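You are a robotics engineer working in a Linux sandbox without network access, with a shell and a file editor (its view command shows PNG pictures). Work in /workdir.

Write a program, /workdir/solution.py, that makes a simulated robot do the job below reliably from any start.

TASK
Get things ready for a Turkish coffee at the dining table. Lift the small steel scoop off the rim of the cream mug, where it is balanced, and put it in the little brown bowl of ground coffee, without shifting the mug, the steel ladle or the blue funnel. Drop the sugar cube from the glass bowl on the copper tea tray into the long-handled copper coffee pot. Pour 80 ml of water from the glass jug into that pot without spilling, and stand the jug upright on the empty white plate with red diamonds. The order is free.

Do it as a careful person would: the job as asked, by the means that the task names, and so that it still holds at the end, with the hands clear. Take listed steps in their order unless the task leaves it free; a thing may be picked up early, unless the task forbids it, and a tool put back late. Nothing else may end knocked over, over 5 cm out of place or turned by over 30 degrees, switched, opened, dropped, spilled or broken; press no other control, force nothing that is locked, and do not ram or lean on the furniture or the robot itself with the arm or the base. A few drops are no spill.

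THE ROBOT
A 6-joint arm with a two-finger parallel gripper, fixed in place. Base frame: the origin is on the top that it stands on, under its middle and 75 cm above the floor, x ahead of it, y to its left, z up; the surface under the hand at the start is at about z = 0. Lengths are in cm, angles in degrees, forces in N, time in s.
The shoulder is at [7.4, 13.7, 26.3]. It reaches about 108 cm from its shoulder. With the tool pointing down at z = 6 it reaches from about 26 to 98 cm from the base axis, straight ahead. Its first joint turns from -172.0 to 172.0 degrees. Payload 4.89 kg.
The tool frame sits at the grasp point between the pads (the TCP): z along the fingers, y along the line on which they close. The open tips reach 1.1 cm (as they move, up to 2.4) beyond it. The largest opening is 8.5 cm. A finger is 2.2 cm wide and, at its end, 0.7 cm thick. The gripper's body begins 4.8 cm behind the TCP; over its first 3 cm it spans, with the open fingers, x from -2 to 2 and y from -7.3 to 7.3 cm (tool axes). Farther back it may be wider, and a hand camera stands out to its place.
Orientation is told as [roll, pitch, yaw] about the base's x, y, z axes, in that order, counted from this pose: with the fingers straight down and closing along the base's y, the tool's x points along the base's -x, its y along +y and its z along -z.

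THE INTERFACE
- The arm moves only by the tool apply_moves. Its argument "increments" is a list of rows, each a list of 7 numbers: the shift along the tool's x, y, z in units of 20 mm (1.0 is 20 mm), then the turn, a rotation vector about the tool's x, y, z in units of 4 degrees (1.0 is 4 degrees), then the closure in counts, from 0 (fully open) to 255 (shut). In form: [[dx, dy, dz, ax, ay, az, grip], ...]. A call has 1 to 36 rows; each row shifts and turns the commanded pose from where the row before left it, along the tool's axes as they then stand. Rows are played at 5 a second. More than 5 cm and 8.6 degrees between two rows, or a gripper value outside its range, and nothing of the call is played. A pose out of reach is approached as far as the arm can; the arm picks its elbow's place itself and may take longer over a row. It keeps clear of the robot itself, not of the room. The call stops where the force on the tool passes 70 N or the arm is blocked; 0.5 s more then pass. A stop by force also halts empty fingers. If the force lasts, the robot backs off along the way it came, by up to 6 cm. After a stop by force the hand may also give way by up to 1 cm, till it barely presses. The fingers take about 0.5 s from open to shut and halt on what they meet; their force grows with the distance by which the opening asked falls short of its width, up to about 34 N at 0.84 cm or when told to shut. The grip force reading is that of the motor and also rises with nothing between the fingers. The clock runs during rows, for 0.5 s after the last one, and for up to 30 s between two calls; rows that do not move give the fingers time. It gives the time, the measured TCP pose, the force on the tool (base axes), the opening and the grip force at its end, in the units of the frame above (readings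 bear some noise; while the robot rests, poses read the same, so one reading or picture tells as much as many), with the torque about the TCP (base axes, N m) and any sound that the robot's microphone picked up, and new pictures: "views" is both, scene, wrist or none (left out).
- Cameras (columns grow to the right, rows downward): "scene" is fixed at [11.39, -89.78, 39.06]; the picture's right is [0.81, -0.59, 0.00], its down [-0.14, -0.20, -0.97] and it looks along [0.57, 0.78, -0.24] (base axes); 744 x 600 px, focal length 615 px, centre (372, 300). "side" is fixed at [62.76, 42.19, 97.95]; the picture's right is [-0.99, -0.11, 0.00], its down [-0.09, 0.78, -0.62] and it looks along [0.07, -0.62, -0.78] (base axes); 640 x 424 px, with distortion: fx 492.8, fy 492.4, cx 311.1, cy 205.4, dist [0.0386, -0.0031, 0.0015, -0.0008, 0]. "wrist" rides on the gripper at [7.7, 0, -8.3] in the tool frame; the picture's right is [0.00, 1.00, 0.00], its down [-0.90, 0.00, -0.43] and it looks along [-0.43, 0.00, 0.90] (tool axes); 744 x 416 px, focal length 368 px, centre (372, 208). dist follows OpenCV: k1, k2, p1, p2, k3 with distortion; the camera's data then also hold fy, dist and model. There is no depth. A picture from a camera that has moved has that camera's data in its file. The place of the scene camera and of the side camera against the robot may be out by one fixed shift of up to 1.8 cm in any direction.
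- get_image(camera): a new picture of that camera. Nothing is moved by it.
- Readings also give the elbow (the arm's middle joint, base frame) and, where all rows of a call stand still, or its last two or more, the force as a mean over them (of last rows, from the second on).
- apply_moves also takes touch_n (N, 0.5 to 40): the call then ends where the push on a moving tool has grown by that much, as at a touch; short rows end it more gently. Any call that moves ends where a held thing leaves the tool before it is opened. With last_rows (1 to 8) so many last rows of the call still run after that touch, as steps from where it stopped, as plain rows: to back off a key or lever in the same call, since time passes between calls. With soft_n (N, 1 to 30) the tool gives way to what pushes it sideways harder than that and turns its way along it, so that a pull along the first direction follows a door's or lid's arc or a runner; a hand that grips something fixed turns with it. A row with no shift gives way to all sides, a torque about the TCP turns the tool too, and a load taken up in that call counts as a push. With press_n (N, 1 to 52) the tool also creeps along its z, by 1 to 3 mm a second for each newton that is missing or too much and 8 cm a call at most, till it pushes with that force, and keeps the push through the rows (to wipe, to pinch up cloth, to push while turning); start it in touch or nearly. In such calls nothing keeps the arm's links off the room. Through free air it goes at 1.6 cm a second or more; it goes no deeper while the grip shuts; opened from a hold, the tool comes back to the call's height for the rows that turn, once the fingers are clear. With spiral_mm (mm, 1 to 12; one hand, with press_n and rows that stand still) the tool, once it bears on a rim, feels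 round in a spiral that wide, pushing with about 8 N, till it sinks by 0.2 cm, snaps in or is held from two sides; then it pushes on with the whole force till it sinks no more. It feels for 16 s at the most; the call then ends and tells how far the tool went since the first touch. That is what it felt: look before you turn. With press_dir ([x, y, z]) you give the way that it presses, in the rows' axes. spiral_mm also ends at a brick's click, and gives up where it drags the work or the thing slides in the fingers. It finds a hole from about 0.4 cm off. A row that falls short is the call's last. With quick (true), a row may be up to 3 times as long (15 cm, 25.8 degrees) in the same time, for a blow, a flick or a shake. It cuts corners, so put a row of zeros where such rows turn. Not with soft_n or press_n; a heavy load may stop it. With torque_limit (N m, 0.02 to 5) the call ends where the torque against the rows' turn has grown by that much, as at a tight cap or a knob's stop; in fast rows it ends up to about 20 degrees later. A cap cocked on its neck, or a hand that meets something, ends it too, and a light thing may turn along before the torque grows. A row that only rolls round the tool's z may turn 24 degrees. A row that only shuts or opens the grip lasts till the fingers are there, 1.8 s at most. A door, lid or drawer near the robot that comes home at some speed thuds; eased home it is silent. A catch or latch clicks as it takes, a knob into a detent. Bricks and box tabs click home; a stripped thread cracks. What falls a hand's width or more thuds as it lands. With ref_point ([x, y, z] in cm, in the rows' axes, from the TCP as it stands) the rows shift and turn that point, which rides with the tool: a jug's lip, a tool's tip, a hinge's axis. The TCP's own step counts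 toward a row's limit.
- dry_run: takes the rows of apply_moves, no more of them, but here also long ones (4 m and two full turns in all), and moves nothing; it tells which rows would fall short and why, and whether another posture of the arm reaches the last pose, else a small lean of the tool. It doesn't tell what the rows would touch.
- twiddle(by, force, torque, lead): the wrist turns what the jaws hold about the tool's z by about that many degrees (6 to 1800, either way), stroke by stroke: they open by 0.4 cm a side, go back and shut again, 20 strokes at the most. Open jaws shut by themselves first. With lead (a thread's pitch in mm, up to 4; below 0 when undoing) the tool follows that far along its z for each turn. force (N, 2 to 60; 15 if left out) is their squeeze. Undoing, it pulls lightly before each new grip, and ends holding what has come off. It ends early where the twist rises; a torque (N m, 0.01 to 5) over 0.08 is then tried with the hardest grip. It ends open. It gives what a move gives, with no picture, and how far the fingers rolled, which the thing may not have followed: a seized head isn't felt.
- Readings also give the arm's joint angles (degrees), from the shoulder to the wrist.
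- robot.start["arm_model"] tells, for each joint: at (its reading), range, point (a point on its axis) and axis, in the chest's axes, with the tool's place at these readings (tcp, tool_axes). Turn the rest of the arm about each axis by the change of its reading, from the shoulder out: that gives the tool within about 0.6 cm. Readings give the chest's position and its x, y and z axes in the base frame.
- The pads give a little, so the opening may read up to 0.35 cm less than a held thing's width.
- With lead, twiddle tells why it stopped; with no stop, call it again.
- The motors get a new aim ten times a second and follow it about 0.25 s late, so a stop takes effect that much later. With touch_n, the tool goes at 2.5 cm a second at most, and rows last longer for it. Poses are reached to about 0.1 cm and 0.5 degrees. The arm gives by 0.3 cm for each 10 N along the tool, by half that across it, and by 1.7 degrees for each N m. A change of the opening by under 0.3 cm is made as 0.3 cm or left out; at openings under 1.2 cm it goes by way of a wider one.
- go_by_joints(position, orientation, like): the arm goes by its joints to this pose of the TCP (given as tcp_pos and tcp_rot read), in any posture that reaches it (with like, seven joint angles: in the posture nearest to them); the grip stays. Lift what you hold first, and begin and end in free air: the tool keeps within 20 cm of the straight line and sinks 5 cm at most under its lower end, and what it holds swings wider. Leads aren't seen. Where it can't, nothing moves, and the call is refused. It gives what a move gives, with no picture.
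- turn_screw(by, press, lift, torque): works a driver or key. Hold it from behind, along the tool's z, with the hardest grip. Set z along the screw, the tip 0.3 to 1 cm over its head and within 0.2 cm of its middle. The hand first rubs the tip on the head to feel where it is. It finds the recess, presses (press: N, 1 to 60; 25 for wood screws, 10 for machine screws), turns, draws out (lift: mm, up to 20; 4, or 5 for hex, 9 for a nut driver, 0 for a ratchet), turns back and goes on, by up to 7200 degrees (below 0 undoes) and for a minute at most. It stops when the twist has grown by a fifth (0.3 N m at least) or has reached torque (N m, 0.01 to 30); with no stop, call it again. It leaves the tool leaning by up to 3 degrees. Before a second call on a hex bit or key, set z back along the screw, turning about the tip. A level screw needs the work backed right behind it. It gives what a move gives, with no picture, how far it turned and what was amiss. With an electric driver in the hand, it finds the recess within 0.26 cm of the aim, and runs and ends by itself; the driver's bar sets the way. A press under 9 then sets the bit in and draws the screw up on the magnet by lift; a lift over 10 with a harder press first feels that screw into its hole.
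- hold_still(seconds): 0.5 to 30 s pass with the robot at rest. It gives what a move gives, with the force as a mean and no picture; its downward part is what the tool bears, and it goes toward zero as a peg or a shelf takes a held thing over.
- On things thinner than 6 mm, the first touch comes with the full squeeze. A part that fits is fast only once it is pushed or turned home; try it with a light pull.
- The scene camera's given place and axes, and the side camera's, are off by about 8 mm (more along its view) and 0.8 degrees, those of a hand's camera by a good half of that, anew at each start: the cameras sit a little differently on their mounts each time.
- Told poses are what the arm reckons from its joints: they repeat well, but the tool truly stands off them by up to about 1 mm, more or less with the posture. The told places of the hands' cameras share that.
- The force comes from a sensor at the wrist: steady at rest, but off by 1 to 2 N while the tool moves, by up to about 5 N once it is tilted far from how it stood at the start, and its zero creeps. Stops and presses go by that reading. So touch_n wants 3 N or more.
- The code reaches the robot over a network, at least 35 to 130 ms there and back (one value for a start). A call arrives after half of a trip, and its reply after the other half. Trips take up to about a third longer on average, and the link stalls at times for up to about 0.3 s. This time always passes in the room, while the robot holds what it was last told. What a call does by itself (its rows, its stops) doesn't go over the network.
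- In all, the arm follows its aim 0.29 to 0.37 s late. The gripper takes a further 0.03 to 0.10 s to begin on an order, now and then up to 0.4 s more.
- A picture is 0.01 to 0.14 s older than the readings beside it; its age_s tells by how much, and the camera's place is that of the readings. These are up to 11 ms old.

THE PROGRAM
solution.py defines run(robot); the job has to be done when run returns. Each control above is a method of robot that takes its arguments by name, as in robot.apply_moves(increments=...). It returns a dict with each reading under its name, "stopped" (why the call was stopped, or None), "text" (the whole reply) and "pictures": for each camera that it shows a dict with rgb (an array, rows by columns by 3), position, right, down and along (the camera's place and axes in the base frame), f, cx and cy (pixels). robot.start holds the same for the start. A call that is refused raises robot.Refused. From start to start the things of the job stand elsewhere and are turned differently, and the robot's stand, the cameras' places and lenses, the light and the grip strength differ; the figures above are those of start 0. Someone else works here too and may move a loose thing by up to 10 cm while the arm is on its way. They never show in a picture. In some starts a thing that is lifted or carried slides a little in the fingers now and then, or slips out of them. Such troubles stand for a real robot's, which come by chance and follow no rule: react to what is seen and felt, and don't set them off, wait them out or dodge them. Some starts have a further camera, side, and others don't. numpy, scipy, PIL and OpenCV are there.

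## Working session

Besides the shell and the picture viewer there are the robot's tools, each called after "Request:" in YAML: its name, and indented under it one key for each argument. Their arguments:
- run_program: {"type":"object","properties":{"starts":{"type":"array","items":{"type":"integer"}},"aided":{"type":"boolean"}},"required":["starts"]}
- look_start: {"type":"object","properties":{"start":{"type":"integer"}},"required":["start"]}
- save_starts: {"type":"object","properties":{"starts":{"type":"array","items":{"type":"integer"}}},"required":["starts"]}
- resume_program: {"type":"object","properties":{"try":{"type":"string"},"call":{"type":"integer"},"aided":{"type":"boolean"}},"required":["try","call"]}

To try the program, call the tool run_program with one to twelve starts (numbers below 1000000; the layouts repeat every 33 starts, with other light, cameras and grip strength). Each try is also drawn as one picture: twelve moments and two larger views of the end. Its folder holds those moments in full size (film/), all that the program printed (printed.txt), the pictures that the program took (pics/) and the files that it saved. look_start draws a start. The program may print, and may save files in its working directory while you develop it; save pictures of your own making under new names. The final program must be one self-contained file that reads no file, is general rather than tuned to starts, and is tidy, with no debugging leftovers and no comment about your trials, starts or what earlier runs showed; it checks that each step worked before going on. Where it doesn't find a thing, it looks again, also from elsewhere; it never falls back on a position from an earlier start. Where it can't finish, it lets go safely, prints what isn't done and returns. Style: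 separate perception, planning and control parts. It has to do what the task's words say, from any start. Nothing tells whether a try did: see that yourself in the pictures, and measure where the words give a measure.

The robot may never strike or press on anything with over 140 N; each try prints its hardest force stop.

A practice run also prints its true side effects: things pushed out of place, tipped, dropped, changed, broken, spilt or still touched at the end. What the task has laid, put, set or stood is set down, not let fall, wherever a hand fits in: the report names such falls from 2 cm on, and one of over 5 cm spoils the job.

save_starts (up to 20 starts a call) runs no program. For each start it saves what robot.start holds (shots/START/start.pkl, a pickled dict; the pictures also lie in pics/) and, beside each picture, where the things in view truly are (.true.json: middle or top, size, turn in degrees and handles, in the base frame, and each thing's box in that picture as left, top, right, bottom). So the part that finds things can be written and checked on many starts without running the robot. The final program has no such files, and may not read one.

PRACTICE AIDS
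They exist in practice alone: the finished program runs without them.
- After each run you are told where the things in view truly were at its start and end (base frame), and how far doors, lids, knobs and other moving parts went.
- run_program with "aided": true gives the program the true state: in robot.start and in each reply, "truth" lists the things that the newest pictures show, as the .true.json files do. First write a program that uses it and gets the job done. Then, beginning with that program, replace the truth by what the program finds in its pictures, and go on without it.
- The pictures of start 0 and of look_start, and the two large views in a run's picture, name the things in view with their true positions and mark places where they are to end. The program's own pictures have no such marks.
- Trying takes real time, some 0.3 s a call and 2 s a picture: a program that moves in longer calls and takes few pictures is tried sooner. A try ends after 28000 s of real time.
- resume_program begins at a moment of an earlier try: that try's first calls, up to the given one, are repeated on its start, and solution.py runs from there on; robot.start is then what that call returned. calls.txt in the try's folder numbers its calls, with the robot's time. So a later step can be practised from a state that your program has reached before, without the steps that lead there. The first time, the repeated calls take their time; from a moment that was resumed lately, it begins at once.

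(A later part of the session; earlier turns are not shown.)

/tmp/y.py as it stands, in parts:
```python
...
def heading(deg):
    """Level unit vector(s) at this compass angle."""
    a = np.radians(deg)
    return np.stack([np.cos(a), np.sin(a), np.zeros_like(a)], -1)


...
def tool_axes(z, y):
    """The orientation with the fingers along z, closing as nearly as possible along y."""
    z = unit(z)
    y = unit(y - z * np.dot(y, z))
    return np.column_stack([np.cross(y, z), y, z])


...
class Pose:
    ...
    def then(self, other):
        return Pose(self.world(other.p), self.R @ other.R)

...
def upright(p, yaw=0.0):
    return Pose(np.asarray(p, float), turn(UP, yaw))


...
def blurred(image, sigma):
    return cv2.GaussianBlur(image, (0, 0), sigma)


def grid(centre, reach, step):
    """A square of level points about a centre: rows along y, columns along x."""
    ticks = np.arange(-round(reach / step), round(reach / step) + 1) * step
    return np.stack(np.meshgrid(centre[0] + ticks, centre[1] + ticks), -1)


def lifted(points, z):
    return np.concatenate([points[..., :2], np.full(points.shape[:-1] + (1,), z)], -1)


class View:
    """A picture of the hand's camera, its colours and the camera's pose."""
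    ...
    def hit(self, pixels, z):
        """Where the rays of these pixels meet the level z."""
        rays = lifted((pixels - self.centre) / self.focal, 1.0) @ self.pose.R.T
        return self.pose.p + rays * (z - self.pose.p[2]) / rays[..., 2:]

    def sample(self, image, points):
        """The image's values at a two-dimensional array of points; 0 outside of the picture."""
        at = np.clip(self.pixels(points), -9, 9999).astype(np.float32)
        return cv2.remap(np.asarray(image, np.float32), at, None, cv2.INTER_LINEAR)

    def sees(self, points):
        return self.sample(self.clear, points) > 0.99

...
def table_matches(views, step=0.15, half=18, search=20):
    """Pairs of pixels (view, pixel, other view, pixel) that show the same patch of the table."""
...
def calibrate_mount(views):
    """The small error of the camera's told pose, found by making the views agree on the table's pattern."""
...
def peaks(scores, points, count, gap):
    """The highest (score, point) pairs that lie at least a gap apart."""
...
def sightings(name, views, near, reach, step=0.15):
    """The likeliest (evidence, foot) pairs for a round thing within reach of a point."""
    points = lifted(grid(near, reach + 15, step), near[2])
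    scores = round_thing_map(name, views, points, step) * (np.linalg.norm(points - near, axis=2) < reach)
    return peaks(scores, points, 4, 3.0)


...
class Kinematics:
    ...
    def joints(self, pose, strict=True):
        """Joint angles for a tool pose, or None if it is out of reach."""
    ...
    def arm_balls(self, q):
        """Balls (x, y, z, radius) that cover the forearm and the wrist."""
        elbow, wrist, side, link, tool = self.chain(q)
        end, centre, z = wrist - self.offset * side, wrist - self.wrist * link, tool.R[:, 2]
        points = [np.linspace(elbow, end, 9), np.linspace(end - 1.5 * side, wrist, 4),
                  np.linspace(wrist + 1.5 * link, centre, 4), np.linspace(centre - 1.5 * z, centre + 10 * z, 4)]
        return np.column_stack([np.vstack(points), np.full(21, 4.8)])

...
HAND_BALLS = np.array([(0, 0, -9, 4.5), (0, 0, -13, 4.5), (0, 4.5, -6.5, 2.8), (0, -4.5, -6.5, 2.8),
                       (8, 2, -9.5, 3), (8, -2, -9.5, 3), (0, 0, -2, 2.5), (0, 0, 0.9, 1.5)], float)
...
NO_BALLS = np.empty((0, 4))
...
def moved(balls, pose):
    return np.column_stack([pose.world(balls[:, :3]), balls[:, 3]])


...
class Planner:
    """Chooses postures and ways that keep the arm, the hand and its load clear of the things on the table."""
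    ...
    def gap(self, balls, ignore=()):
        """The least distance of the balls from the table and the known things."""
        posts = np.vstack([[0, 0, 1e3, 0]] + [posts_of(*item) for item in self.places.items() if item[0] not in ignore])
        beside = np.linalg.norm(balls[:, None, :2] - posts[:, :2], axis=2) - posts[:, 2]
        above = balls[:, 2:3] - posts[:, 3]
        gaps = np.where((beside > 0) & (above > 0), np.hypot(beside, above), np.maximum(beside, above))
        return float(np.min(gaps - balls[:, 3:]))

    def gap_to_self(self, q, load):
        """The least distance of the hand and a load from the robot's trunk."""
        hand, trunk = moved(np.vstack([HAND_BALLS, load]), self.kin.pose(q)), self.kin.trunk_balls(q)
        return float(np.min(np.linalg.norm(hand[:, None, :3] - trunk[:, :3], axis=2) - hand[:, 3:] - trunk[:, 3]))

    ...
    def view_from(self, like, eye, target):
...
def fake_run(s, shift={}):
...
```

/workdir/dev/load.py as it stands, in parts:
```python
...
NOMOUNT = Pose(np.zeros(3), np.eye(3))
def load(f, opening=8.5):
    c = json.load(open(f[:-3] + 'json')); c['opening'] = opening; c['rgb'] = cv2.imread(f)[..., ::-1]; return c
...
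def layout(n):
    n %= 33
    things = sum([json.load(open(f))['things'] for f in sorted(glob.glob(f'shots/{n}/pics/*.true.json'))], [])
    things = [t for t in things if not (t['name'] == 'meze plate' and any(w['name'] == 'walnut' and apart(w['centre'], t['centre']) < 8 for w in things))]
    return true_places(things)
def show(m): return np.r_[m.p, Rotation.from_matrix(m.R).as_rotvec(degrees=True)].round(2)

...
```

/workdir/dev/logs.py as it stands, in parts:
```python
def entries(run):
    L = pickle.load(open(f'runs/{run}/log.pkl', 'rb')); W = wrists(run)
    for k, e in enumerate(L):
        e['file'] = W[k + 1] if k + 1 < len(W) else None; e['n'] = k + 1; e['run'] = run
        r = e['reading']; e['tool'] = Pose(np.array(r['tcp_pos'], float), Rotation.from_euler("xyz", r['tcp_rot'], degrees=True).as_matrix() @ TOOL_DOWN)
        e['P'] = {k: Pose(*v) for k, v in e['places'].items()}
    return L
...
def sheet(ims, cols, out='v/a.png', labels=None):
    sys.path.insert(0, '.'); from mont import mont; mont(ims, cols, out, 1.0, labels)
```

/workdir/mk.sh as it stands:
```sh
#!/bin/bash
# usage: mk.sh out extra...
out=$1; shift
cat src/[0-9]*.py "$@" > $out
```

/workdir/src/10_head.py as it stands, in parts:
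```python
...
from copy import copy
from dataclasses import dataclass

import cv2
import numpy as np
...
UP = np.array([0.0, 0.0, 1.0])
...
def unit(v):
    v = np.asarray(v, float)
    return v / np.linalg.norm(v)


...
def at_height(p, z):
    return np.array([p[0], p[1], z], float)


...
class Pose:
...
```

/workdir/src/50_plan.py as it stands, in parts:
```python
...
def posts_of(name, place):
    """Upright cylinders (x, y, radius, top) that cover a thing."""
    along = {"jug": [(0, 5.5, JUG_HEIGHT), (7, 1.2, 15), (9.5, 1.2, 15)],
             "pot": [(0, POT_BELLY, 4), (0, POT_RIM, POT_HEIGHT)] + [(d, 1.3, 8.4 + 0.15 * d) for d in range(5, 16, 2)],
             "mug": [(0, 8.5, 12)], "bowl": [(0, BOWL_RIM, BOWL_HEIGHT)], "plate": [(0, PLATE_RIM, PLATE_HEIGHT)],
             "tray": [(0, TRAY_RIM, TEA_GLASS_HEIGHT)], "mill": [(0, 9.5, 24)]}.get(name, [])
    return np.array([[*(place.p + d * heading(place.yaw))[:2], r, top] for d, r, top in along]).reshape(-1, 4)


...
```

```bash
cd /workdir; for f in truth load logs log fake empty dry crop film; do echo "#### $f"; cat dev/$f.py; done; ls runs
```

```text
#### truth


def true_places(things):
    T = {}
    for x in things:
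        if x['name'] == 'meze plate' and ('meze plate' in T or any(w['name'] == 'walnut' and apart(w['centre'], x['centre']) < 8 for w in things)): continue
        T.setdefault(x['name'], x)
    P = {}
    for k, n, off in (('jug', 'glass jug', 2.58), ('pot', 'copper coffee pot', 5.55), ('mug', 'mug', 1.9), ('bowl', 'ground coffee bowl', 0), ('plate', 'meze plate', 0), ('tray', 'tea tray', 0)):
        if n in T: P[k] = upright(at_height(np.array(T[n]['centre']) - off * heading(T[n]['yaw']), T[n]['foot_top_z'][0]), T[n]['yaw'])
    for k, n in (('cube', 'sugar cube'), ('scoop', 'coffee scoop')):
        if n in T: P[k] = upright(T[n]['centre'], T[n]['yaw'])
    return P
#### load


import glob, json, pickle, sys, time, os
NOMOUNT = Pose(np.zeros(3), np.eye(3))
def load(f, opening=8.5):
    c = json.load(open(f[:-3] + 'json')); c['opening'] = opening; c['rgb'] = cv2.imread(f)[..., ::-1]; return c
def wrists(run): return sorted(glob.glob(f'runs/{run}/pics/*_wrist.png'))
def layout(n):
    n %= 33
    things = sum([json.load(open(f))['things'] for f in sorted(glob.glob(f'shots/{n}/pics/*.true.json'))], [])
    things = [t for t in things if not (t['name'] == 'meze plate' and any(w['name'] == 'walnut' and apart(w['centre'], t['centre']) < 8 for w in things))]
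    return true_places(things)
def show(m): return np.r_[m.p, Rotation.from_matrix(m.R).as_rotvec(degrees=True)].round(2)

def note(*a): print(*a)
def note_miss(*a): pass
def before_pulse(*a): pass
#### logs

def entries(run):
    L = pickle.load(open(f'runs/{run}/log.pkl', 'rb')); W = wrists(run)
    for k, e in enumerate(L):
        e['file'] = W[k + 1] if k + 1 < len(W) else None; e['n'] = k + 1; e['run'] = run
        r = e['reading']; e['tool'] = Pose(np.array(r['tcp_pos'], float), Rotation.from_euler("xyz", r['tcp_rot'], degrees=True).as_matrix() @ TOOL_DOWN)
        e['P'] = {k: Pose(*v) for k, v in e['places'].items()}
    return L
def view_of(e): return View(load(e['file'], e['opening']), Pose(*e['mount']))
def draw(im, view, outline, pose, colour=(0, 255, 0), k=1):
    for u, v in view.pixels(pose.world(outline[:, 0])):
        if abs(u) < 3000 and abs(v) < 3000: cv2.circle(im, (int(round((u + .5) * k - .5)), int(round((v + .5) * k - .5))), 1, colour, -1)
def sheet(ims, cols, out='v/a.png', labels=None):
    sys.path.insert(0, '.'); from mont import mont; mont(ims, cols, out, 1.0, labels)
#### log


import pickle, sys, time, traceback
LOG = []; NOTES = open('notes.txt', 'w') if 'solution' in __file__ or __name__ != '__main__' else sys.stdout
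CLOCK = [0.0]
def note(*a):
    print(f'{CLOCK[0]:.0f}', *a, file=NOTES, flush=True)
def callers(): return '/'.join(f.name for f in traceback.extract_stack() if f.name not in ('run', 'attempt', 'view', 'callers', 'picture', '<listcomp>', '<module>', '_picture'))[-70:]
LAST = {}
def watch(things, t):
    for x in things or []:
        if 'centre' not in x or 'size' not in x or x['name'] in ('walnut', 'tea glass', 'tea saucer', 'tea spoon'): continue
        key = x['name'] + ('2' if x['name'] == 'meze plate' and any(w['name'] == 'walnut' and apart(w['centre'], x['centre']) < 8 for w in things) else '')
        old = LAST.get(key); held = JOB[0].hold.name if JOB[0].hold else '-'
        if old and apart(old[0], x['centre']) > 0.8 and not (held in key and key != 'ground coffee bowl'): note('MOVED', key, old, '->', x['centre'], 'tcp', JOB[0].arm.reading['tcp_pos'])
        LAST[key] = (x['centre'], t)
def _picture(self):
    r = self.robot.get_image(camera='wrist'); pic = dict(r['pictures']['wrist'], opening=self.width); CLOCK[0] = r.get('t', self.reading['t']); job = JOB[0]
    watch(r.get('truth'), CLOCK[0])
    LOG.append(dict(tag=callers(), opening=self.width, truth=r.get('truth'), reading={k: v for k, v in self.reading.items() if k not in ('pictures', 'truth', 'text')},
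                    mount=(job.scout.mount.p, job.scout.mount.R), places={k: (v.p, v.R) for k, v in job.places.items()},
                    hold=job.hold and (job.hold.name, job.hold.pinch.p, job.hold.pinch.R, job.hold.handle)))
    note('pic', len(LOG), LOG[-1]['tag'].split('Job')[-1][-50:], self.width)
    if job.hold and r.get('truth'):
        t = [x for x in r['truth'] if x['name'] in ('glass jug', 'coffee scoop', 'sugar cube') and job.hold.name in x['name']]
        if t: note('   true in tool', self.pose.local(t[0]['centre']).round(2), 'tilt', t[0]['tilt'], 'F', self.reading['contact_force'])
    pickle.dump(LOG, open('log.pkl', 'wb'))
    return pic
Arm.picture = _picture
_find = Scout.find
def find(self, name):
    p = _find(self, name); T = true_places(LOG[-1]['truth'] or [])
    note('found', name, p.p.round(2), round(p.yaw), *(['err', (p.p - T[name].p).round(2), round(wrap(p.yaw - T[name].yaw, 90))] if name in T else []))
    return p
Scout.find = find
_spout = Spout.__init__
def spout(self, level): _spout(self, level); note('level', round(level, 3), 'onset', round(self.onset, 2))
Spout.__init__ = spout
_let_go = Job.let_go
def let_go(self):
    note('TROUBLE', sys.exc_info()[1], self.arm.reading['tcp_pos'], self.arm.width, self.arm.reading['contact_force']); self.arm.robot.get_image(camera='scene'); self.arm.picture(); _let_go(self)
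Job.let_go = let_go
JOB = []
def run(robot):
    JOB.append(Job(robot)); watch(robot.start.get('truth'), 0); t0 = time.process_time()
    JOB[0].run(); note('cpu', round(time.process_time() - t0))
#### fake

class FakeRobot:
    class Refused(Exception): pass
    def __init__(self, s):
        self.start = pickle.load(open(f'shots/{s}/start.pkl', 'rb')); self.kin = Kinematics(self.start); self.t = 0; self.bad = []
        self.pose = Pose(np.array(self.start['tcp_pos']), Rotation.from_euler("xyz", self.start['tcp_rot'], degrees=True).as_matrix() @ TOOL_DOWN); self.w = 8.5; self.marks = []
    def reply(self, stop=None):
        return dict(stopped=stop, tcp_pos=self.pose.p, tcp_rot=Rotation.from_matrix(self.pose.R @ TOOL_DOWN.T).as_euler('xyz', degrees=True), gripper_width=self.w, contact_force=[0, 0, 9], t=self.t, **{'mean force': [0, 0, 0]})
    def apply_moves(self, increments, views, touch_n=None):
        assert len(increments) <= 36
        for r in increments:
            r = np.array(r); assert np.linalg.norm(r[:3]) <= 2.5 and np.linalg.norm(r[3:6]) <= 2.15, r
            self.pose = self.pose.then(Pose(r[:3] * 2, Rotation.from_rotvec(r[3:6] * 4, degrees=True).as_matrix()))
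            q = self.kin.joints(self.pose, False)
            if q is None or np.linalg.norm(self.kin.pose(q).p - self.pose.p) > 0.05 or self.kin.gap_to_self(q, J[0].planner.load) < 0: self.bad.append((self.pose.p.round(), J[0].hold and J[0].hold.name))
        self.t += 0.2 * len(increments) + 0.6
        o = np.interp(r[6], [0, 130, 150, 255], [8.5, 4.16, 3.47, 0]); self.w = {0: 0.5, 1.2: 1.6}.get(round(o, 1), o)
        return self.reply('touch' if touch_n and self.pose.p[2] < 4.5 else None) if not (touch_n and self.pose.p[2] < 4.5) else self.touch()
    def touch(self): self.pose = Pose(at_height(self.pose.p, 3.4), self.pose.R); return self.reply('touch')
    def hold_still(self, seconds): self.t += 1; return self.reply()
class FakeView:
    def __init__(self, tool): self.pose = tool.then(CAMERA_IN_TOOL)
J = []
def fake_run(s, shift={}):
    T = layout(s); T0 = layout(29 if s % 33 == 29 else 27 if s % 33 in (23, 27) else 13)
    for k in ('tray', 'cube'): T.setdefault(k, T0[k])
    T['scoop'] = upright(T['mug'].p, T['scoop'].yaw).then(SCOOP_ON_MUG); T['cube'] = upright(at_height(T['cube'].p, 2), T['cube'].yaw)
    T['mill'] = upright([91, 34, 0] if s % 33 == 29 else [84, 29, 0] if s % 33 in (23, 27) else [25, -26, 0])
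    for k, d in shift.items(): T[k] = T[k].shifted(np.r_[d, 0])
    r = FakeRobot(s); g = globals(); r.kin.gap_to_self = lambda q, load: J[0].planner.gap_to_self(q, load)
    Scout.view = lambda self: FakeView(self.arm.pose); Scout.candidates = lambda self, name: [T[{'scoop': 'mug', 'cube': 'tray'}.get(name, name)].p]
    g['calibrate_mount'] = lambda v: NOMOUNT; g['locate'] = lambda name, *a: T[name]; g['confirm'] = lambda name, v, p: p
    g['jug_level'] = lambda *a: 6.8; g['jug_slide'] = lambda *a: (0.3, 0.4); g['past_jug'] = lambda v, j: v; g['note'] = lambda *a: None
    g['pot_water'] = lambda *a: J[0].water + (50 if J[0].water == 0 else 30); g['pot_floor_change'] = lambda *a: 1; g['scoop_in_bowl'] = lambda *a: True
    J[:] = [Job(r)]; job = J[0]; at = job.attempt; info = []
    def attempt(step):
        t0 = time.process_time(); x = at(step); info.append(f'{r.t:.0f}({time.process_time() - t0:.0f})')
        if step == job.pour_water and job.hold: info.append(f'pitch {np.degrees(np.arcsin(job.hold.gripped.R[1, 2])):.0f} h {job.hold.handle}')
        return x
    job.attempt = attempt; print(s, end=' '); job.run(); print('     ', *info, 'BAD' * bool(r.bad), r.bad[:2])
#### empty


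def empty_pot(a, pl, pot, yaw):
    kin = a.kin; inward = unit(at_height(kin.base - pot, 0)); best = None
    for da in (50, -50):
        for sg in (1, -1):
            d = heading(yaw + da); G = Pose(at_height(pot + 3.0 * d, 7.6), tool_axes(-UP, sg * d))
            for r in (60, 50, 70):
                for az in range(0, 360, 20):
                    H = Pose(np.array([r - 15, 40 if pot[1] < -30 else -60, 42.0]), turn(UP, az) @ G.R); ax = np.cross(turn(UP, az) @ d, UP)
                    c = pl.strain([Pose(H.p, turn(ax, t) @ H.R) for t in range(0, 131, 10)]) + pl.strain([G, G.shifted(10 * UP)], ['pot']) + abs(wrap(az)) / 50
                    if best is None or c < best[0]: best = c, G, H, ax
    c, G, H, ax = best
    a.grip(2.6); a.move(pl.route(a.posture, kin.joints(G.shifted(10 * UP)), 26), BRISK); a.straight(G, GENTLE); a.grip(SHUT); a.straight(G.shifted(12 * UP), GENTLE)
    a.move(pl.route(a.posture, kin.joints(H), 20), STEADY)
    a.move(lambda t: Pose(H.p, turn(ax, 130 * t) @ H.R), GENTLE); a.weigh(15); print('emptied', c, H.p, a.width)
#### dry


_tip = Job.tip
Job.tip = lambda self, tilts: _tip(self, np.array([tilts[0] - 2] * 4))
def pot_water(*a): return JOB[0].water + 40
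#### crop
import cv2,numpy as np,json,sys
def proj(c,P):
    R=np.column_stack([c['right'],c['down'],c['along']]); q=(np.array(P,float)-c['position'])@R
    return q[...,:2]/q[...,2:]*c['f']+[c['cx'],c['cy']], q[...,2]
def crop(f,P,size=20,out=420):
    im=cv2.imread(f); c=json.load(open(f[:-3]+'json')); (u,v),d=proj(c,P); n=int(size*c['f']/d)
    im=cv2.resize(cv2.getRectSubPix(im,(n,n),(float(u),float(v))),(out,out),interpolation=cv2.INTER_CUBIC)
    cv2.putText(im,f.split('/')[-1][:-4],(4,16),0,0.5,(0,255,255),1); return im
if __name__=='__main__':
    P=eval(sys.argv[1]); size=float(sys.argv[2]); cols=int(sys.argv[3]); ims=[crop(f,P,size) for f in sys.argv[4:]]
    while len(ims)%cols: ims.append(ims[0]*0)
    cv2.imwrite('v/a.png',np.vstack([np.hstack(ims[i:i+cols]) for i in range(0,len(ims),cols)]))
#### film
import cv2,numpy as np,glob,json,sys
sys.path.insert(0,'dev'); from crop import proj
fs=sorted(glob.glob(sys.argv[1]+'/pics/*_scene.png'))[1:]
c=json.load(open(fs[0][:-3]+'json')); (u,v),d=proj(c,[50,-48,42]); u,v=int(u),int(v)
I=np.array([cv2.imread(f)[v-20:v+300,u-50:u+210] for f in fs]).astype(np.float32)
M=np.median(I,0); out=[]
for f,i in zip(fs,I):
    g=(i*M.sum()/i.sum()); D=np.clip(np.abs(cv2.GaussianBlur(g-M,(0,0),0.7)).max(2)*7,0,255).astype(np.uint8)
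    D=cv2.resize(D,None,fx=0.75,fy=0.75,interpolation=cv2.INTER_AREA); cv2.putText(D,f[-13:-10],(4,230),0,0.5,255,1); D[:,-1]=90; out.append(D)
while len(out)%8: out.append(out[0]*0)
cv2.imwrite('v/a.png',np.vstack([np.hstack(out[i:i+8]) for i in range(0,len(out),8)]))
003_start0
004_start0
005_start0
006_start0
007_start0
008_start1
008_start23
008_start27
008_start29
008_start5
008_start9
009_start0
010_start0
010_start5
011_start0
012_start0
012_start1
012_start23
012_start9
013_start0
014_start1
015_start1
016_start9
017_start13
017_start16
017_start2
017_start27
017_start29
017_start3
017_start4
017_start7
```

```bash
cd /workdir; python3 - <<'E'
import re
s=open('dev/fake.py').read()
s=s.replace("""    T = layout(s); T0 = layout(29 if s % 33 == 29 else 27 if s % 33 in (23, 27) else 13)
    for k in ('tray', 'cube'): T.setdefault(k, T0[k])
""","""    T = layout(s); T0 = {'tray': upright([71.4, 24.7, 0]), 'cube': upright([66.8, 30.5, 0])} if s % 33 == 29 else {'tray': upright([64, 17, 0]), 'cube': upright([59.5, 23, 0])} if s % 33 in (23, 27) else layout(13)
    for k in ('tray', 'cube'): T.setdefault(k, T0.get(k))
""")
open('dev/fake.py','w').write(s)
E
cat > /tmp/x4.py <<'E'
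import traceback
_v=Planner.view
def v(self, like, eye, target):
    try: return _v(self, like, eye, target)
    except Trouble:
        print(eye, target, {k:p.p.round() for k,p in self.places.items()}, len(self.load)); traceback.print_stack(limit=6); raise SystemExit
Planner.view=v
fake_run(0)
E
./mk.sh /tmp/y.py dev/truth.py dev/load.py dev/fake.py /tmp/x4.py; python3 /tmp/y.py; for s in 0 13 23; do python3 - <<E
import sys
exec(open('/tmp/y.py').read().split('import traceback')[0])
print($s,{k:(p.p.round(1)) for k,p in layout($s).items()})
E
done
```

```text
0 [ 47. -32.  23.] [ 47. -32.   2.] {'mill': array([ 25., -26.,   0.]), 'mug': array([101., -26.,   0.]), 'bowl': array([ 81., -27.,   0.]), 'tray': array([ 47., -32.,   0.]), 'plate': array([52., -2.,  0.]), 'pot': array([ 77., -43.,   0.]), 'jug': array([52., -2.,  1.]), 'cube': array([ 47., -32.,   0.])} 0
0 {'jug': array([80.9, -4.3,  0. ]), 'pot': array([ 77., -43.,   0.]), 'mug': array([101. , -25.9,   0.4]), 'bowl': array([ 81.3, -27.4,   0. ]), 'plate': array([51.9, -2.2,  0. ]), 'cube': array([ 46.1, -39.4,   1.5]), 'scoop': array([101. , -24.3,   9.9])}
13 {'jug': array([83.7,  0.7,  0. ]), 'pot': array([ 77., -43.,   0.]), 'mug': array([101. , -25.9,   0.4]), 'bowl': array([ 81.6, -21.8,   0. ]), 'plate': array([33.9, -6.7,  0. ]), 'tray': array([ 47., -32.,   0.]), 'cube': array([ 46.1, -39.4,   1.5]), 'scoop': array([101. , -24.3,   9.9])}
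23 {'jug': array([ 65. , -15.2,   0. ]), 'pot': array([35.4,  4.3,  0. ]), 'mug': array([ 34.2, -25.6,   0.4]), 'bowl': array([ 60. , -32.1,   0. ]), 'plate': array([90.5, -2.5,  0. ]), 'cube': array([59.7, 23.6,  1.5]), 'scoop': array([ 35.3, -26.8,   9.9])}  File "/tmp/y.py", line 1269, in attempt
    return step()
  File "/tmp/y.py", line 1454, in drop_cube
    self.scout.find("cube")
  File "/tmp/y.py", line 1194, in find
    pose = self.inspect(name, near)
  File "/tmp/y.py", line 1179, in inspect
    top = self.look(name, near)
  File "/tmp/y.py", line 1140, in look
    self.travel(self.planner.view(like, eye, target))
  File "/tmp/y.py", line 1577, in v
    print(eye, target, {k:p.p.round() for k,p in self.places.items()}, len(self.load)); traceback.print_stack(limit=6); raise SystemExit
```

```bash
cd /workdir; grep -n "CLOSE_LOOKS =" -A2 /tmp/src_017/70_job.py; grep -n "def view(" -A24 /tmp/src_017/50_plan.py; grep -n "HAND_BALLS =" -A3 /tmp/src_017/50_plan.py; grep -n "def drop_cube" -A8 /tmp/src_017/70_job.py; grep -n "def look_round" -A10 /tmp/src_017/70_job.py; grep -h "cube" runs/017_start{2,4,3,16,29}/notes.txt | head -30
```

```text
10:CLOSE_LOOKS = {"jug": (15, 24), "pot": (7, 24), "scoop": (10, 22), "cube": (2, 21), "bowl": (2, 26), "plate": (2, 32),
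11-               "tray": (2, 40)}
12-PEEK_SLANTS = {"pot": 31, "plate": 42}
88:    def view(self, like, eye, target):
89-        """The posture nearest to a given one with the camera at the eye, or as near as it gets, and on the target."""
90-        for inward in range(0, 25, 4):
91-            posture = self.view_from(like, eye + inward * unit(at_height(self.kin.base - eye, 0)), target)
92-            if posture is not None:
93-                return posture
94-        raise Trouble("there is no place to look from")
95-
96-    def view_from(self, like, eye, target):
97-        options = []
98-        for extra, pixel in ((0, (0, -35)), (40, (-110, -50)), (40, (110, -50))):
99-            aim = tool_axes([*pixel, 368.0], np.array([0, 1.0, 0]))
100-            for roll in range(0, 360, 15):
101-                camera = Pose(eye, tool_axes(target - eye, heading(roll) + 1e-3 * UP) @ aim.T)
102-                q = self.kin.joints(camera.then(CAMERA_IN_TOOL.inverse()))
103-                if q is not None:
104-                    options.append((extra + 3 * max(0, 35 - q[2]) + np.abs(q - like).max(), q))
105-        return next((q for _, q in sorted(options, key=lambda o: o[0]) if self.gap(self.balls(q)) > 3), None)
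106-
107-    def survey(self, like, azimuth, radius):
108-        """The posture for a view straight down from high above, with the picture's long side pointing outward."""
109-        eye = at_height(self.kin.base, 66) + radius * heading(azimuth)
110-        postures = [self.kin.joints(Pose(eye, tool_axes(-UP, heading(azimuth + side))).then(CAMERA_IN_TOOL.inverse()))
111-                    for side in (90, -90)]
112-        return min((q for q in postures if q is not None), key=lambda q: np.abs(q - like).max(), default=None)
4:HAND_BALLS = np.array([(0, 0, -9, 4.5), (0, 0, -13, 4.5), (0, 4.5, -6.5, 2.8), (0, -4.5, -6.5, 2.8),
5-                       (8, 2, -9.5, 3), (8, -2, -9.5, 3), (0, 0, -2, 2.5), (0, 0, 0.9, 1.5)], float)
6-FINGER_POINTS = np.array([(1.2, y, z) for y, z in ((1.2, 2.4), (2, 0), (3.5, -2), (5, -3.5))] * 2) * np.repeat([[1, 1, 1], [1, -1, 1]], 4, 0)
7-NO_BALLS = np.empty((0, 4))
296:    def drop_cube(self):
297-        pot = self.scout.find("pot")
298-        before, above_pot = self.scout.closeups[0], None
299-        self.scout.find("cube")
300-        pinch = self.planner.cube_grasp(self.arm.posture)
301-        self.arm.grip(2.9)
302-        tool = self.hover("cube", pinch, 7 * UP)
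303-        self.arm.straight(tool.shifted(2 * UP))
304-        if not self.arm.feel(tool.shifted(-1 * UP), 4) or self.arm.pose.p[2] > tool.p[2] + 0.7:
215 pic 27 as_main/_run_code/drop_cube/find/find/inspect/look 8.52
218 pic 28 as_main/_run_code/drop_cube/find/find/inspect/look 8.52
226 pic 29 as_main/_run_code/drop_cube/find/find/inspect/look 8.52
229 pic 30 as_main/_run_code/drop_cube/find/find/inspect/look 8.52
233 pic 31 as_main/_run_code/drop_cube/find/find/inspect/look 8.52
233 found cube [ 45.99 -39.53   1.9 ] 4 err [-0.11 -0.13  0.4 ] 0
239 pic 32 _run_module_as_main/_run_code/drop_cube/hover 2.89
239 confirm cube 0.8 [-0.04  0.07  0.  ]
251 pic 33 _run_module_as_main/_run_code/drop_cube/hover 1.6
263 pic 34 _run_module_as_main/_run_code/drop_cube/look 8.52
210 pic 27 as_main/_run_code/drop_cube/find/find/inspect/look 8.53
213 pic 28 as_main/_run_code/drop_cube/find/find/inspect/look 8.53
221 pic 29 as_main/_run_code/drop_cube/find/find/inspect/look 8.53
224 pic 30 as_main/_run_code/drop_cube/find/find/inspect/look 8.53
228 pic 31 as_main/_run_code/drop_cube/find/find/inspect/look 8.53
228 found cube [ 46.04 -39.37   2.02] 4 err [-0.06  0.03  0.52] 0
234 pic 32 _run_module_as_main/_run_code/drop_cube/hover 2.95
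234 confirm cube 0.77 [0.02 0.01 0.  ]
246 pic 33 _run_module_as_main/_run_code/drop_cube/hover 1.58
258 pic 34 _run_module_as_main/_run_code/drop_cube/look 8.53
201 pic 27 as_main/_run_code/drop_cube/find/find/inspect/look 8.53
204 pic 28 as_main/_run_code/drop_cube/find/find/inspect/look 8.53
211 pic 29 as_main/_run_code/drop_cube/find/find/inspect/look 8.53
214 pic 30 as_main/_run_code/drop_cube/find/find/inspect/look 8.53
217 pic 31 as_main/_run_code/drop_cube/find/find/inspect/look 8.53
217 found cube [ 46.1  -39.56   1.96] 4 err [ 0.   -0.16  0.46] 0
223 pic 32 _run_module_as_main/_run_code/drop_cube/hover 2.97
223 confirm cube 0.78 [0.01 0.01 0.  ]
235 pic 33 _run_module_as_main/_run_code/drop_cube/hover 1.59
246 pic 34 _run_module_as_main/_run_code/drop_cube/look 8.53
```

```bash
cd /workdir; python3 - <<'E'
s=open('src/50_plan.py').read()
s=s.replace("""        for inward in range(0, 25, 4):
            posture = self.view_from(like, eye + inward * unit(at_height(self.kin.base - eye, 0)), target)
            if posture is not None:
                return posture
""","""        inward = unit(at_height(self.kin.base - eye, 0))
        for nearer, higher in product(range(0, 25, 4), (0, 4, 8)):
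            posture = self.view_from(like, eye + nearer * inward + higher * UP, target)
            if posture is not None:
                return posture
""")
open('src/50_plan.py','w').write(s)
s=open('src/10_head.py').read()
s=s.replace("from dataclasses import dataclass\n","from dataclasses import dataclass\nfrom itertools import product\n")
open('src/10_head.py','w').write(s)
s=open('src/70_job.py').read()
s=s.replace('"cube": (2, 21)','"cube": (2, 24)')
open('src/70_job.py','w').write(s)
E
echo 'for s in eval(sys.argv[1]): fake_run(s)' > /tmp/x4.py; ./mk.sh /tmp/y.py dev/truth.py dev/load.py dev/fake.py /tmp/x4.py; (python3 /tmp/y.py "[0,5,9,13,16,21,23]" | uniq > /tmp/o1 &  python3 /tmp/y.py "[25,27,29,31,2,11]" | uniq > /tmp/o2; wait); cat /tmp/o1 /tmp/o2
```

```text
0 Trouble: the sugar cube is out of reach
Trouble: the sugar cube is out of reach
Not done: drop the sugar cube into the pot (the sugar cube is out of reach)
      34(1) 99(13) pitch 0 h 54 116(1) 197(4) 238(1)  []
5 Trouble: the sugar cube is out of reach
Trouble: the sugar cube is out of reach
Not done: drop the sugar cube into the pot (the sugar cube is out of reach)
      31(1) 105(20) pitch -7 h 54 123(0) 204(3) 239(1)  []
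9 Trouble: the sugar cube is out of reach
Trouble: the sugar cube is out of reach
Not done: drop the sugar cube into the pot (the sugar cube is out of reach)
      36(1) 104(8) pitch 0 h -54 123(1) 203(4) 245(1)  []
13 Trouble: the sugar cube is out of reach
Trouble: the sugar cube is out of reach
Not done: drop the sugar cube into the pot (the sugar cube is out of reach)
      31(1) 104(8) pitch 0 h 54 122(0) 203(2) 245(1)  []
16 Trouble: the sugar cube is out of reach
Trouble: the sugar cube is out of reach
Not done: drop the sugar cube into the pot (the sugar cube is out of reach)
      30(0) 103(3) pitch 0 h 54 122(0) 204(4) 245(1)  []
21 Trouble: the sugar cube is out of reach
Trouble: the sugar cube is out of reach
Not done: drop the sugar cube into the pot (the sugar cube is out of reach)
      27(1) 100(8) pitch 0 h 54 119(1) 200(4) 247(1)  []
23 All done, with 80 ml in the pot.
      26(0) 90(5) pitch 0 h -54 111(1) 148(1) 184(2)  []
25 Trouble: the sugar cube is out of reach
Trouble: the sugar cube is out of reach
Not done: drop the sugar cube into the pot (the sugar cube is out of reach)
      26(1) 96(9) pitch 0 h 54 114(0) 195(2) 238(1)  []
27 All done, with 80 ml in the pot.
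      26(1) 99(6) pitch 0 h -54 120(0) 163(1) 197(1)  []
29 All done, with 80 ml in the pot.
      29(1) 92(7) pitch 13 h 54 113(0) 157(1) 200(1)  []
31 Trouble: the sugar cube is out of reach
Trouble: the sugar cube is out of reach
Not done: drop the sugar cube into the pot (the sugar cube is out of reach)
      30(0) 94(20) pitch -7 h -54 112(0) 193(3) 228(1)  []
2 Trouble: the sugar cube is out of reach
Trouble: the sugar cube is out of reach
Not done: drop the sugar cube into the pot (the sugar cube is out of reach)
      33(0) 102(11) pitch 0 h 54 121(1) 203(3) 244(1)  []
11 Trouble: the sugar cube is out of reach
Trouble: the sugar cube is out of reach
Not done: drop the sugar cube into the pot (the sugar cube is out of reach)
      30(1) 99(14) pitch -7 h -54 119(0) 200(3) 241(1)  []
```

```bash
cd /workdir; cat > /tmp/x5.py <<'E'
for run in sys.argv[1:]:
    L=entries(run); t0=time.process_time()
    print(run,[e['tag'].split('/')[-1] for e in L[:10]])
    V=[View(load(e['file'],e['opening']),NOMOUNT) for e in L[:8]]
    m=calibrate_mount(V)
    print('  new',show(m),'old',show(Pose(*L[12]['mount'])),round(time.process_time()-t0,1))
E
./mk.sh /tmp/y5.py dev/truth.py dev/load.py dev/logs.py /tmp/x5.py; python3 /tmp/y5.py 017_start{2,3,4,7,13,16,27,29}
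```

```text
017_start2 ['survey', 'survey', 'survey', 'survey', 'survey', 'look', 'look', 'look', 'look', 'look']
  new [-0.03 -0.21  0.12 -0.41  0.64 -0.32] old [-0.03 -0.21  0.12 -0.41  0.64 -0.32] 5.6
017_start3 ['survey', 'survey', 'survey', 'survey', 'survey', 'look', 'look', 'look', 'look', 'look']
  new [ 0.34  0.33 -0.61 -0.09 -0.43 -0.35] old [ 0.34  0.34 -0.61 -0.09 -0.43 -0.35] 5.2
017_start4 ['survey', 'survey', 'survey', 'survey', 'survey', 'look', 'look', 'look', 'look', 'look']
  new [-0.5  -0.11  1.05  0.34  0.32  0.62] old [-0.5  -0.11  1.05  0.34  0.32  0.62] 4.6
017_start7 ['survey', 'survey', 'survey', 'survey', 'survey']Traceback (most recent call last):
  File "/tmp/y5.py", line 1553, in <module>
    print('  new',show(m),'old',show(Pose(*L[12]['mount'])),round(time.process_time()-t0,1))
                                           ~^^^^
IndexError: list index out of range
```

```bash
cd /workdir; sed -i 's/L\[12\]/L[min(12,len(L)-1)]/' /tmp/x5.py; ./mk.sh /tmp/y5.py dev/truth.py dev/load.py dev/logs.py /tmp/x5.py; python3 /tmp/y5.py 017_start{7,13,16,27,29}
cat > /tmp/x4.py <<'E'
_v=Planner.cube_grasp
def v(self, like):
    cube=self.places['cube']
    for yaw in (0,90,180,270):
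        pinch = Pose(1.6 * UP, tool_axes(-UP, heading(yaw))); tool=cube.then(pinch); q=self.kin.joints(tool)
        arm=self.kin.arm_balls(q)
        print(yaw, q.round(), {k: round(self.gap(arm,[n for n in self.places if n!=k]),1) for k in self.places}, round(self.gap(moved(HAND_BALLS[:6], tool), ['tray']),1), self.gap_to_self(q,NO_BALLS))
    print(arm.round(1))
    raise SystemExit
Planner.cube_grasp=v
fake_run(0)
E
./mk.sh /tmp/y.py dev/truth.py dev/load.py dev/fake.py /tmp/x4.py; python3 /tmp/y.py; python3 - <<'E'
import json,glob
for f in glob.glob('/workdir/shots/13/pics/*.true.json'):
    for t in json.load(open(f))['things']:
        if any(k in t['name'] for k in ('tea','sugar','mill','grinder')): print(f[-20:], t['name'], t.get('centre'), t.get('size'))
E
```

```text
017_start7 ['survey', 'survey', 'survey', 'survey', 'survey']
  new [-1.23 -1.25  1.02 -0.34 -0.39 -0.33] old [0. 0. 0. 0. 0. 0.] 2.9
017_start13 ['survey', 'survey', 'survey', 'survey', 'survey', 'look', 'look', 'look', 'look', 'look']
  new [ 1.52  0.42 -0.92 -0.45 -1.99  0.15] old [25.62  5.8  24.11 -0.12 -1.61 -7.27] 6.4
017_start16 ['survey', 'survey', 'survey', 'survey', 'survey', 'look', 'look', 'look', 'look', 'look']
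  new [-0.01  0.19  0.08  0.02 -0.24  0.04] old [-0.01  0.19  0.08  0.02 -0.24  0.04] 4.7
017_start27 ['survey', 'survey', 'survey', 'survey', 'survey', 'look', 'look', 'look', 'look', 'look']
  new [ 0.03  0.72 -0.12  0.04 -0.15  0.12] old [ 0.03  0.72 -0.13  0.04 -0.15  0.12] 5.6
017_start29 ['survey', 'survey', 'survey', 'survey', 'survey', 'look', 'look', 'look', 'look', 'look']
  new [-0.05 -0.25 -0.4  -0.23 -0.01 -0.  ] old [-0.05 -0.25 -0.4  -0.23 -0.01 -0.  ] 5.2
0 0 [-58.  35. 114. 149.  90.  28.] {'mill': 0.1, 'mug': 13.0, 'bowl': 13.0, 'tray': 3.0, 'plate': 13.0, 'pot': 11.9, 'jug': 13.0, 'cube': 13.0} 6.9 35.37058713092412
90 [-58.  35. 114. 149.  90. -62.] {'mill': 0.1, 'mug': 13.0, 'bowl': 13.0, 'tray': 3.0, 'plate': 13.0, 'pot': 11.9, 'jug': 13.0, 'cube': 13.0} 5.2 37.18553923864667
180 [ -58.   35.  114.  149.   90. -152.] {'mill': 0.1, 'mug': 13.0, 'bowl': 13.0, 'tray': 3.0, 'plate': 13.0, 'pot': 11.9, 'jug': 13.0, 'cube': 13.0} 7.3 38.461865893330234
270 [-58.  35. 114. 149.  90. 118.] {'mill': 0.1, 'mug': 13.0, 'bowl': 13.0, 'tray': 3.0, 'plate': 13.0, 'pot': 11.9, 'jug': 13.0, 'cube': 13.0} 4.2 38.461865893330234
[[ 18.7 -20.6  61.3   4.8]
 [ 20.  -22.7  57.1   4.8]
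 [ 21.4 -24.9  52.9   4.8]
 [ 22.7 -27.1  48.7   4.8]
 [ 24.1 -29.2  44.5   4.8]
 [ 25.4 -31.4  40.3   4.8]
 [ 26.8 -33.6  36.2   4.8]
 [ 28.1 -35.8  32.    4.8]
 [ 29.4 -37.9  27.8   4.8]
 [ 28.2 -38.7  27.8   4.8]
 [ 32.4 -36.1  27.8   4.8]
 [ 36.6 -33.5  27.8   4.8]
 [ 40.8 -30.9  27.8   4.8]
 [ 40.1 -29.6  27.8   4.8]
 [ 42.1 -32.9  27.8   4.8]
 [ 44.1 -36.1  27.8   4.8]
 [ 46.1 -39.4  27.8   4.8]
 [ 46.1 -39.4  29.3   4.8]
 [ 46.1 -39.4  25.5   4.8]
 [ 46.1 -39.4  21.6   4.8]
 [ 46.1 -39.4  17.8   4.8]]
/000_wrist.true.json sugar cube [46.1, -39.4, 1.5] [1.6, 1.6, 1.1]
/000_wrist.true.json coffee mill crank [23.5, -31.0, 19.3] None
/000_wrist.true.json tea glass [41.0, -26.0, 5.6] [5.5, 5.5, 8.4]
/000_wrist.true.json tea glass [53.0, -26.0, 5.6] [5.5, 5.5, 8.4]
/000_wrist.true.json tea saucer [41.0, -26.0, 1.5] [10.4, 10.4, 2.2]
/000_wrist.true.json hand coffee mill [23.5, -25.0, 8.5] [12.4, 12.4, 16.9]
/000_wrist.true.json tea tray [47.0, -32.0, 1.0] [29.0, 29.0, 2.0]
/000_wrist.true.json sugar bowl [47.0, -38.5, 2.0] [10.0, 9.5, 3.2]
s/000_side.true.json sugar cube [46.1, -39.4, 1.5] [1.6, 1.6, 1.1]
s/000_side.true.json coffee mill crank [23.5, -31.0, 19.3] None
s/000_side.true.json tea glass [41.0, -26.0, 5.6] [5.5, 5.5, 8.4]
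s/000_side.true.json tea glass [53.0, -26.0, 5.6] [5.5, 5.5, 8.4]
s/000_side.true.json tea saucer [41.0, -26.0, 1.5] [10.4, 10.4, 2.2]
s/000_side.true.json hand coffee mill [23.5, -25.0, 8.5] [12.4, 12.4, 16.9]
s/000_side.true.json tea tray [47.0, -32.0, 1.0] [29.0, 29.0, 2.0]
s/000_side.true.json sugar bowl [47.0, -38.5, 2.0] [10.0, 9.5, 3.2]
/000_scene.true.json sugar cube [46.1, -39.4, 1.5] [1.6, 1.6, 1.1]
/000_scene.true.json coffee mill crank [23.5, -31.0, 19.3] None
/000_scene.true.json tea glass [41.0, -26.0, 5.6] [5.5, 5.5, 8.4]
/000_scene.true.json tea glass [53.0, -26.0, 5.6] [5.5, 5.5, 8.4]
/000_scene.true.json tea saucer [41.0, -26.0, 1.5] [10.4, 10.4, 2.2]
/000_scene.true.json hand coffee mill [23.5, -25.0, 8.5] [12.4, 12.4, 16.9]
/000_scene.true.json tea tray [47.0, -32.0, 1.0] [29.0, 29.0, 2.0]
/000_scene.true.json sugar bowl [47.0, -38.5, 2.0] [10.0, 9.5, 3.2]
```

```bash
cd /workdir; sed -i 's/"mill": \[(0, 9.5, 24)\]/"mill": [(0, 9.5, 21.5)]/' src/50_plan.py; sed -i 's/\[25, -26, 0\]/[23.5, -25, 0]/' dev/fake.py
cat > /tmp/x5.py <<'E'
for run in sys.argv[1:]:
    L=entries(run); t0=time.process_time()
    V=[View(load(e['file'],e['opening']),NOMOUNT) for e in L[:8]]
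    m=calibrate_mount(V); M=table_matches(V)
    a=np.array([V[int(r[0])].hit(r[1:3],0.05) for r in M]); b=np.array([V[int(r[3])].hit(r[4:6],0.05) for r in M]); g=np.linalg.norm(a-b,axis=1)
    print(run, show(m), len(M), np.percentile(g,[25,50,75,90]).round(3))
    import collections; print(sorted(collections.Counter((int(r[0]),int(r[3])) for r,x in zip(M,g) if x<0.15).items()))
    if run.endswith('13'): sheet([cv2.resize(cv2.imread(e['file']),None,fx=.6,fy=.6) for e in L[:9]],3)
E
./mk.sh /tmp/y5.py dev/truth.py dev/load.py dev/logs.py /tmp/x5.py; python3 /tmp/y5.py 017_start{13,7,2}
```

```text
017_start13 [ 1.52  0.42 -0.92 -0.45 -1.99  0.15] 931 [0.171 0.406 0.851 1.843]
[((1, 0), 11), ((2, 0), 4), ((2, 1), 29), ((3, 0), 2), ((3, 1), 12), ((3, 2), 59), ((4, 0), 1), ((4, 1), 1), ((4, 2), 16), ((4, 3), 46), ((5, 0), 2), ((6, 0), 4), ((6, 1), 3), ((6, 2), 3), ((6, 3), 3), ((6, 4), 1)]
017_start7 [-1.23 -1.25  1.02 -0.34 -0.39 -0.33] 524 [0.022 0.424 1.145 1.93 ]
[((2, 1), 30), ((3, 0), 3), ((3, 1), 25), ((3, 2), 74), ((4, 0), 1), ((4, 1), 6), ((4, 2), 29), ((4, 3), 57)]
017_start2 [-0.03 -0.21  0.12 -0.41  0.64 -0.32] 1352 [0.021 0.043 0.613 1.358]
[((1, 0), 16), ((2, 0), 9), ((2, 1), 40), ((3, 0), 6), ((3, 1), 25), ((3, 2), 63), ((4, 0), 1), ((4, 1), 11), ((4, 2), 24), ((4, 3), 50), ((5, 0), 4), ((5, 1), 19), ((5, 2), 60), ((5, 3), 50), ((5, 4), 22), ((6, 0), 4), ((6, 1), 14), ((6, 2), 69), ((6, 3), 46), ((6, 4), 19), ((6, 5), 60), ((7, 0), 3), ((7, 1), 22), ((7, 2), 56), ((7, 3), 39), ((7, 4), 18), ((7, 5), 51), ((7, 6), 50)]
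```

View /workdir/v/a.png

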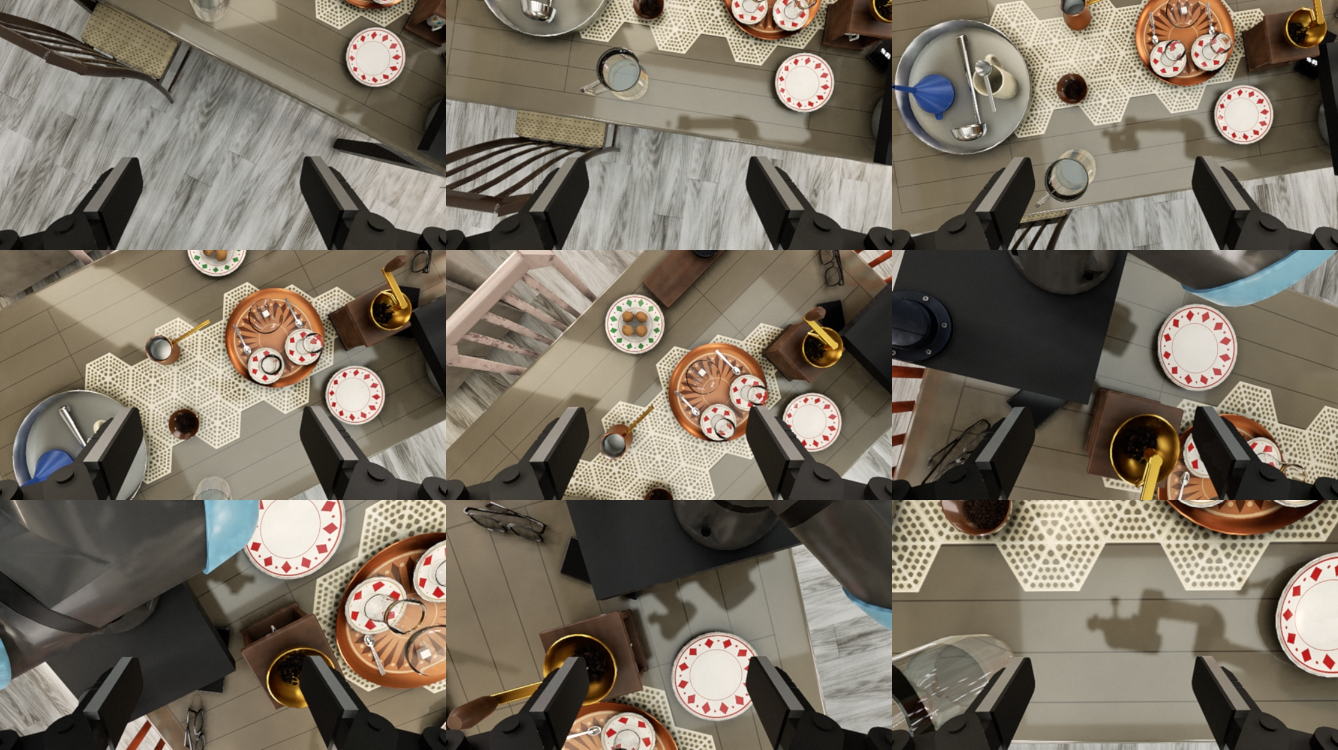

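```bash
cd /workdir; cat > /tmp/x5.py <<'E'
def richest(views):
    points = lifted(grid(np.mean([view.hit(view.centre, 0) for view in views], axis=0), 50, 0.2), 0.0)
    total = 0
    for view in views:
        top = view.sample(view.light, points)
        total = total + np.minimum(np.abs(top - blurred(top, 3.0)), 0.15) * view.sees(points)
    seen = sum(view.sees(points).astype(np.float32) for view in views)
    e = blurred((total / np.maximum(seen, 2)).astype(np.float32), 40)
    return peaks(e, points, 1, 1)[0]
for run in sys.argv[1:]:
    L=entries(run); t0=time.process_time()
    V=[View(load(e['file'],e['opening']),NOMOUNT) for e in L[:5]]
    s=sightings('bowl',V,np.array([62,14,0.]),70,0.25); t1=time.process_time()
    print(run,[(round(a,2),p[:2].round()) for a,p in s[:2]], richest(V), round(t1-t0,1), round(time.process_time()-t1,1))
E
./mk.sh /tmp/y5.py dev/truth.py dev/load.py dev/logs.py /tmp/x5.py; python3 /tmp/y5.py 017_start{2,3,4,7,13,16,27,29}
```

```text
017_start2 [(0.85, array([ 83., -29.])), (0.1, array([ 27., -28.]))] (0.09991071373224258, array([ 52.62959631, -28.71096869,   0.        ])) 4.7 0.3
017_start3 [(0.82, array([ 70., -30.])), (0.1, array([ 27., -22.]))] (0.10072135180234909, array([ 56.19716311, -29.78268805,   0.        ])) 4.3 0.3
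017_start4 [(0.88, array([ 76., -20.])), (0.14, array([ 11., -28.]))] (0.08950987458229065, array([ 54.42510093, -30.78797777,   0.        ])) 3.8 0.2
017_start7 [(0.86, array([ 64., -10.])), (0.27, array([ 63., -13.]))] (0.09965001046657562, array([ 56.62771384, -28.2707684 ,   0.        ])) 2.2 0.2
017_start13 [(0.86, array([ 82., -23.])), (0.12, array([ 28., -28.]))] (0.09706411510705948, array([ 48.46622123, -27.32649083,   0.        ])) 2.1 0.1
017_start16 [(0.87, array([ 79., -18.])), (0.12, array([ 26., -23.]))] (0.099563829600811, array([ 53.71857926, -28.95497767,   0.        ])) 2.4 0.2
017_start27 [(0.77, array([ 54., -19.])), (0.38, array([88., 28.]))] (0.09768746793270111, array([67.37363465, 14.92947629,  0.        ])) 2.6 0.2
017_start29 [(0.76, array([46., -4.])), (0.17, array([96., 40.]))] (0.10298052430152893, array([48.44432009, -1.35848513,  0.        ])) 2.6 0.2
```

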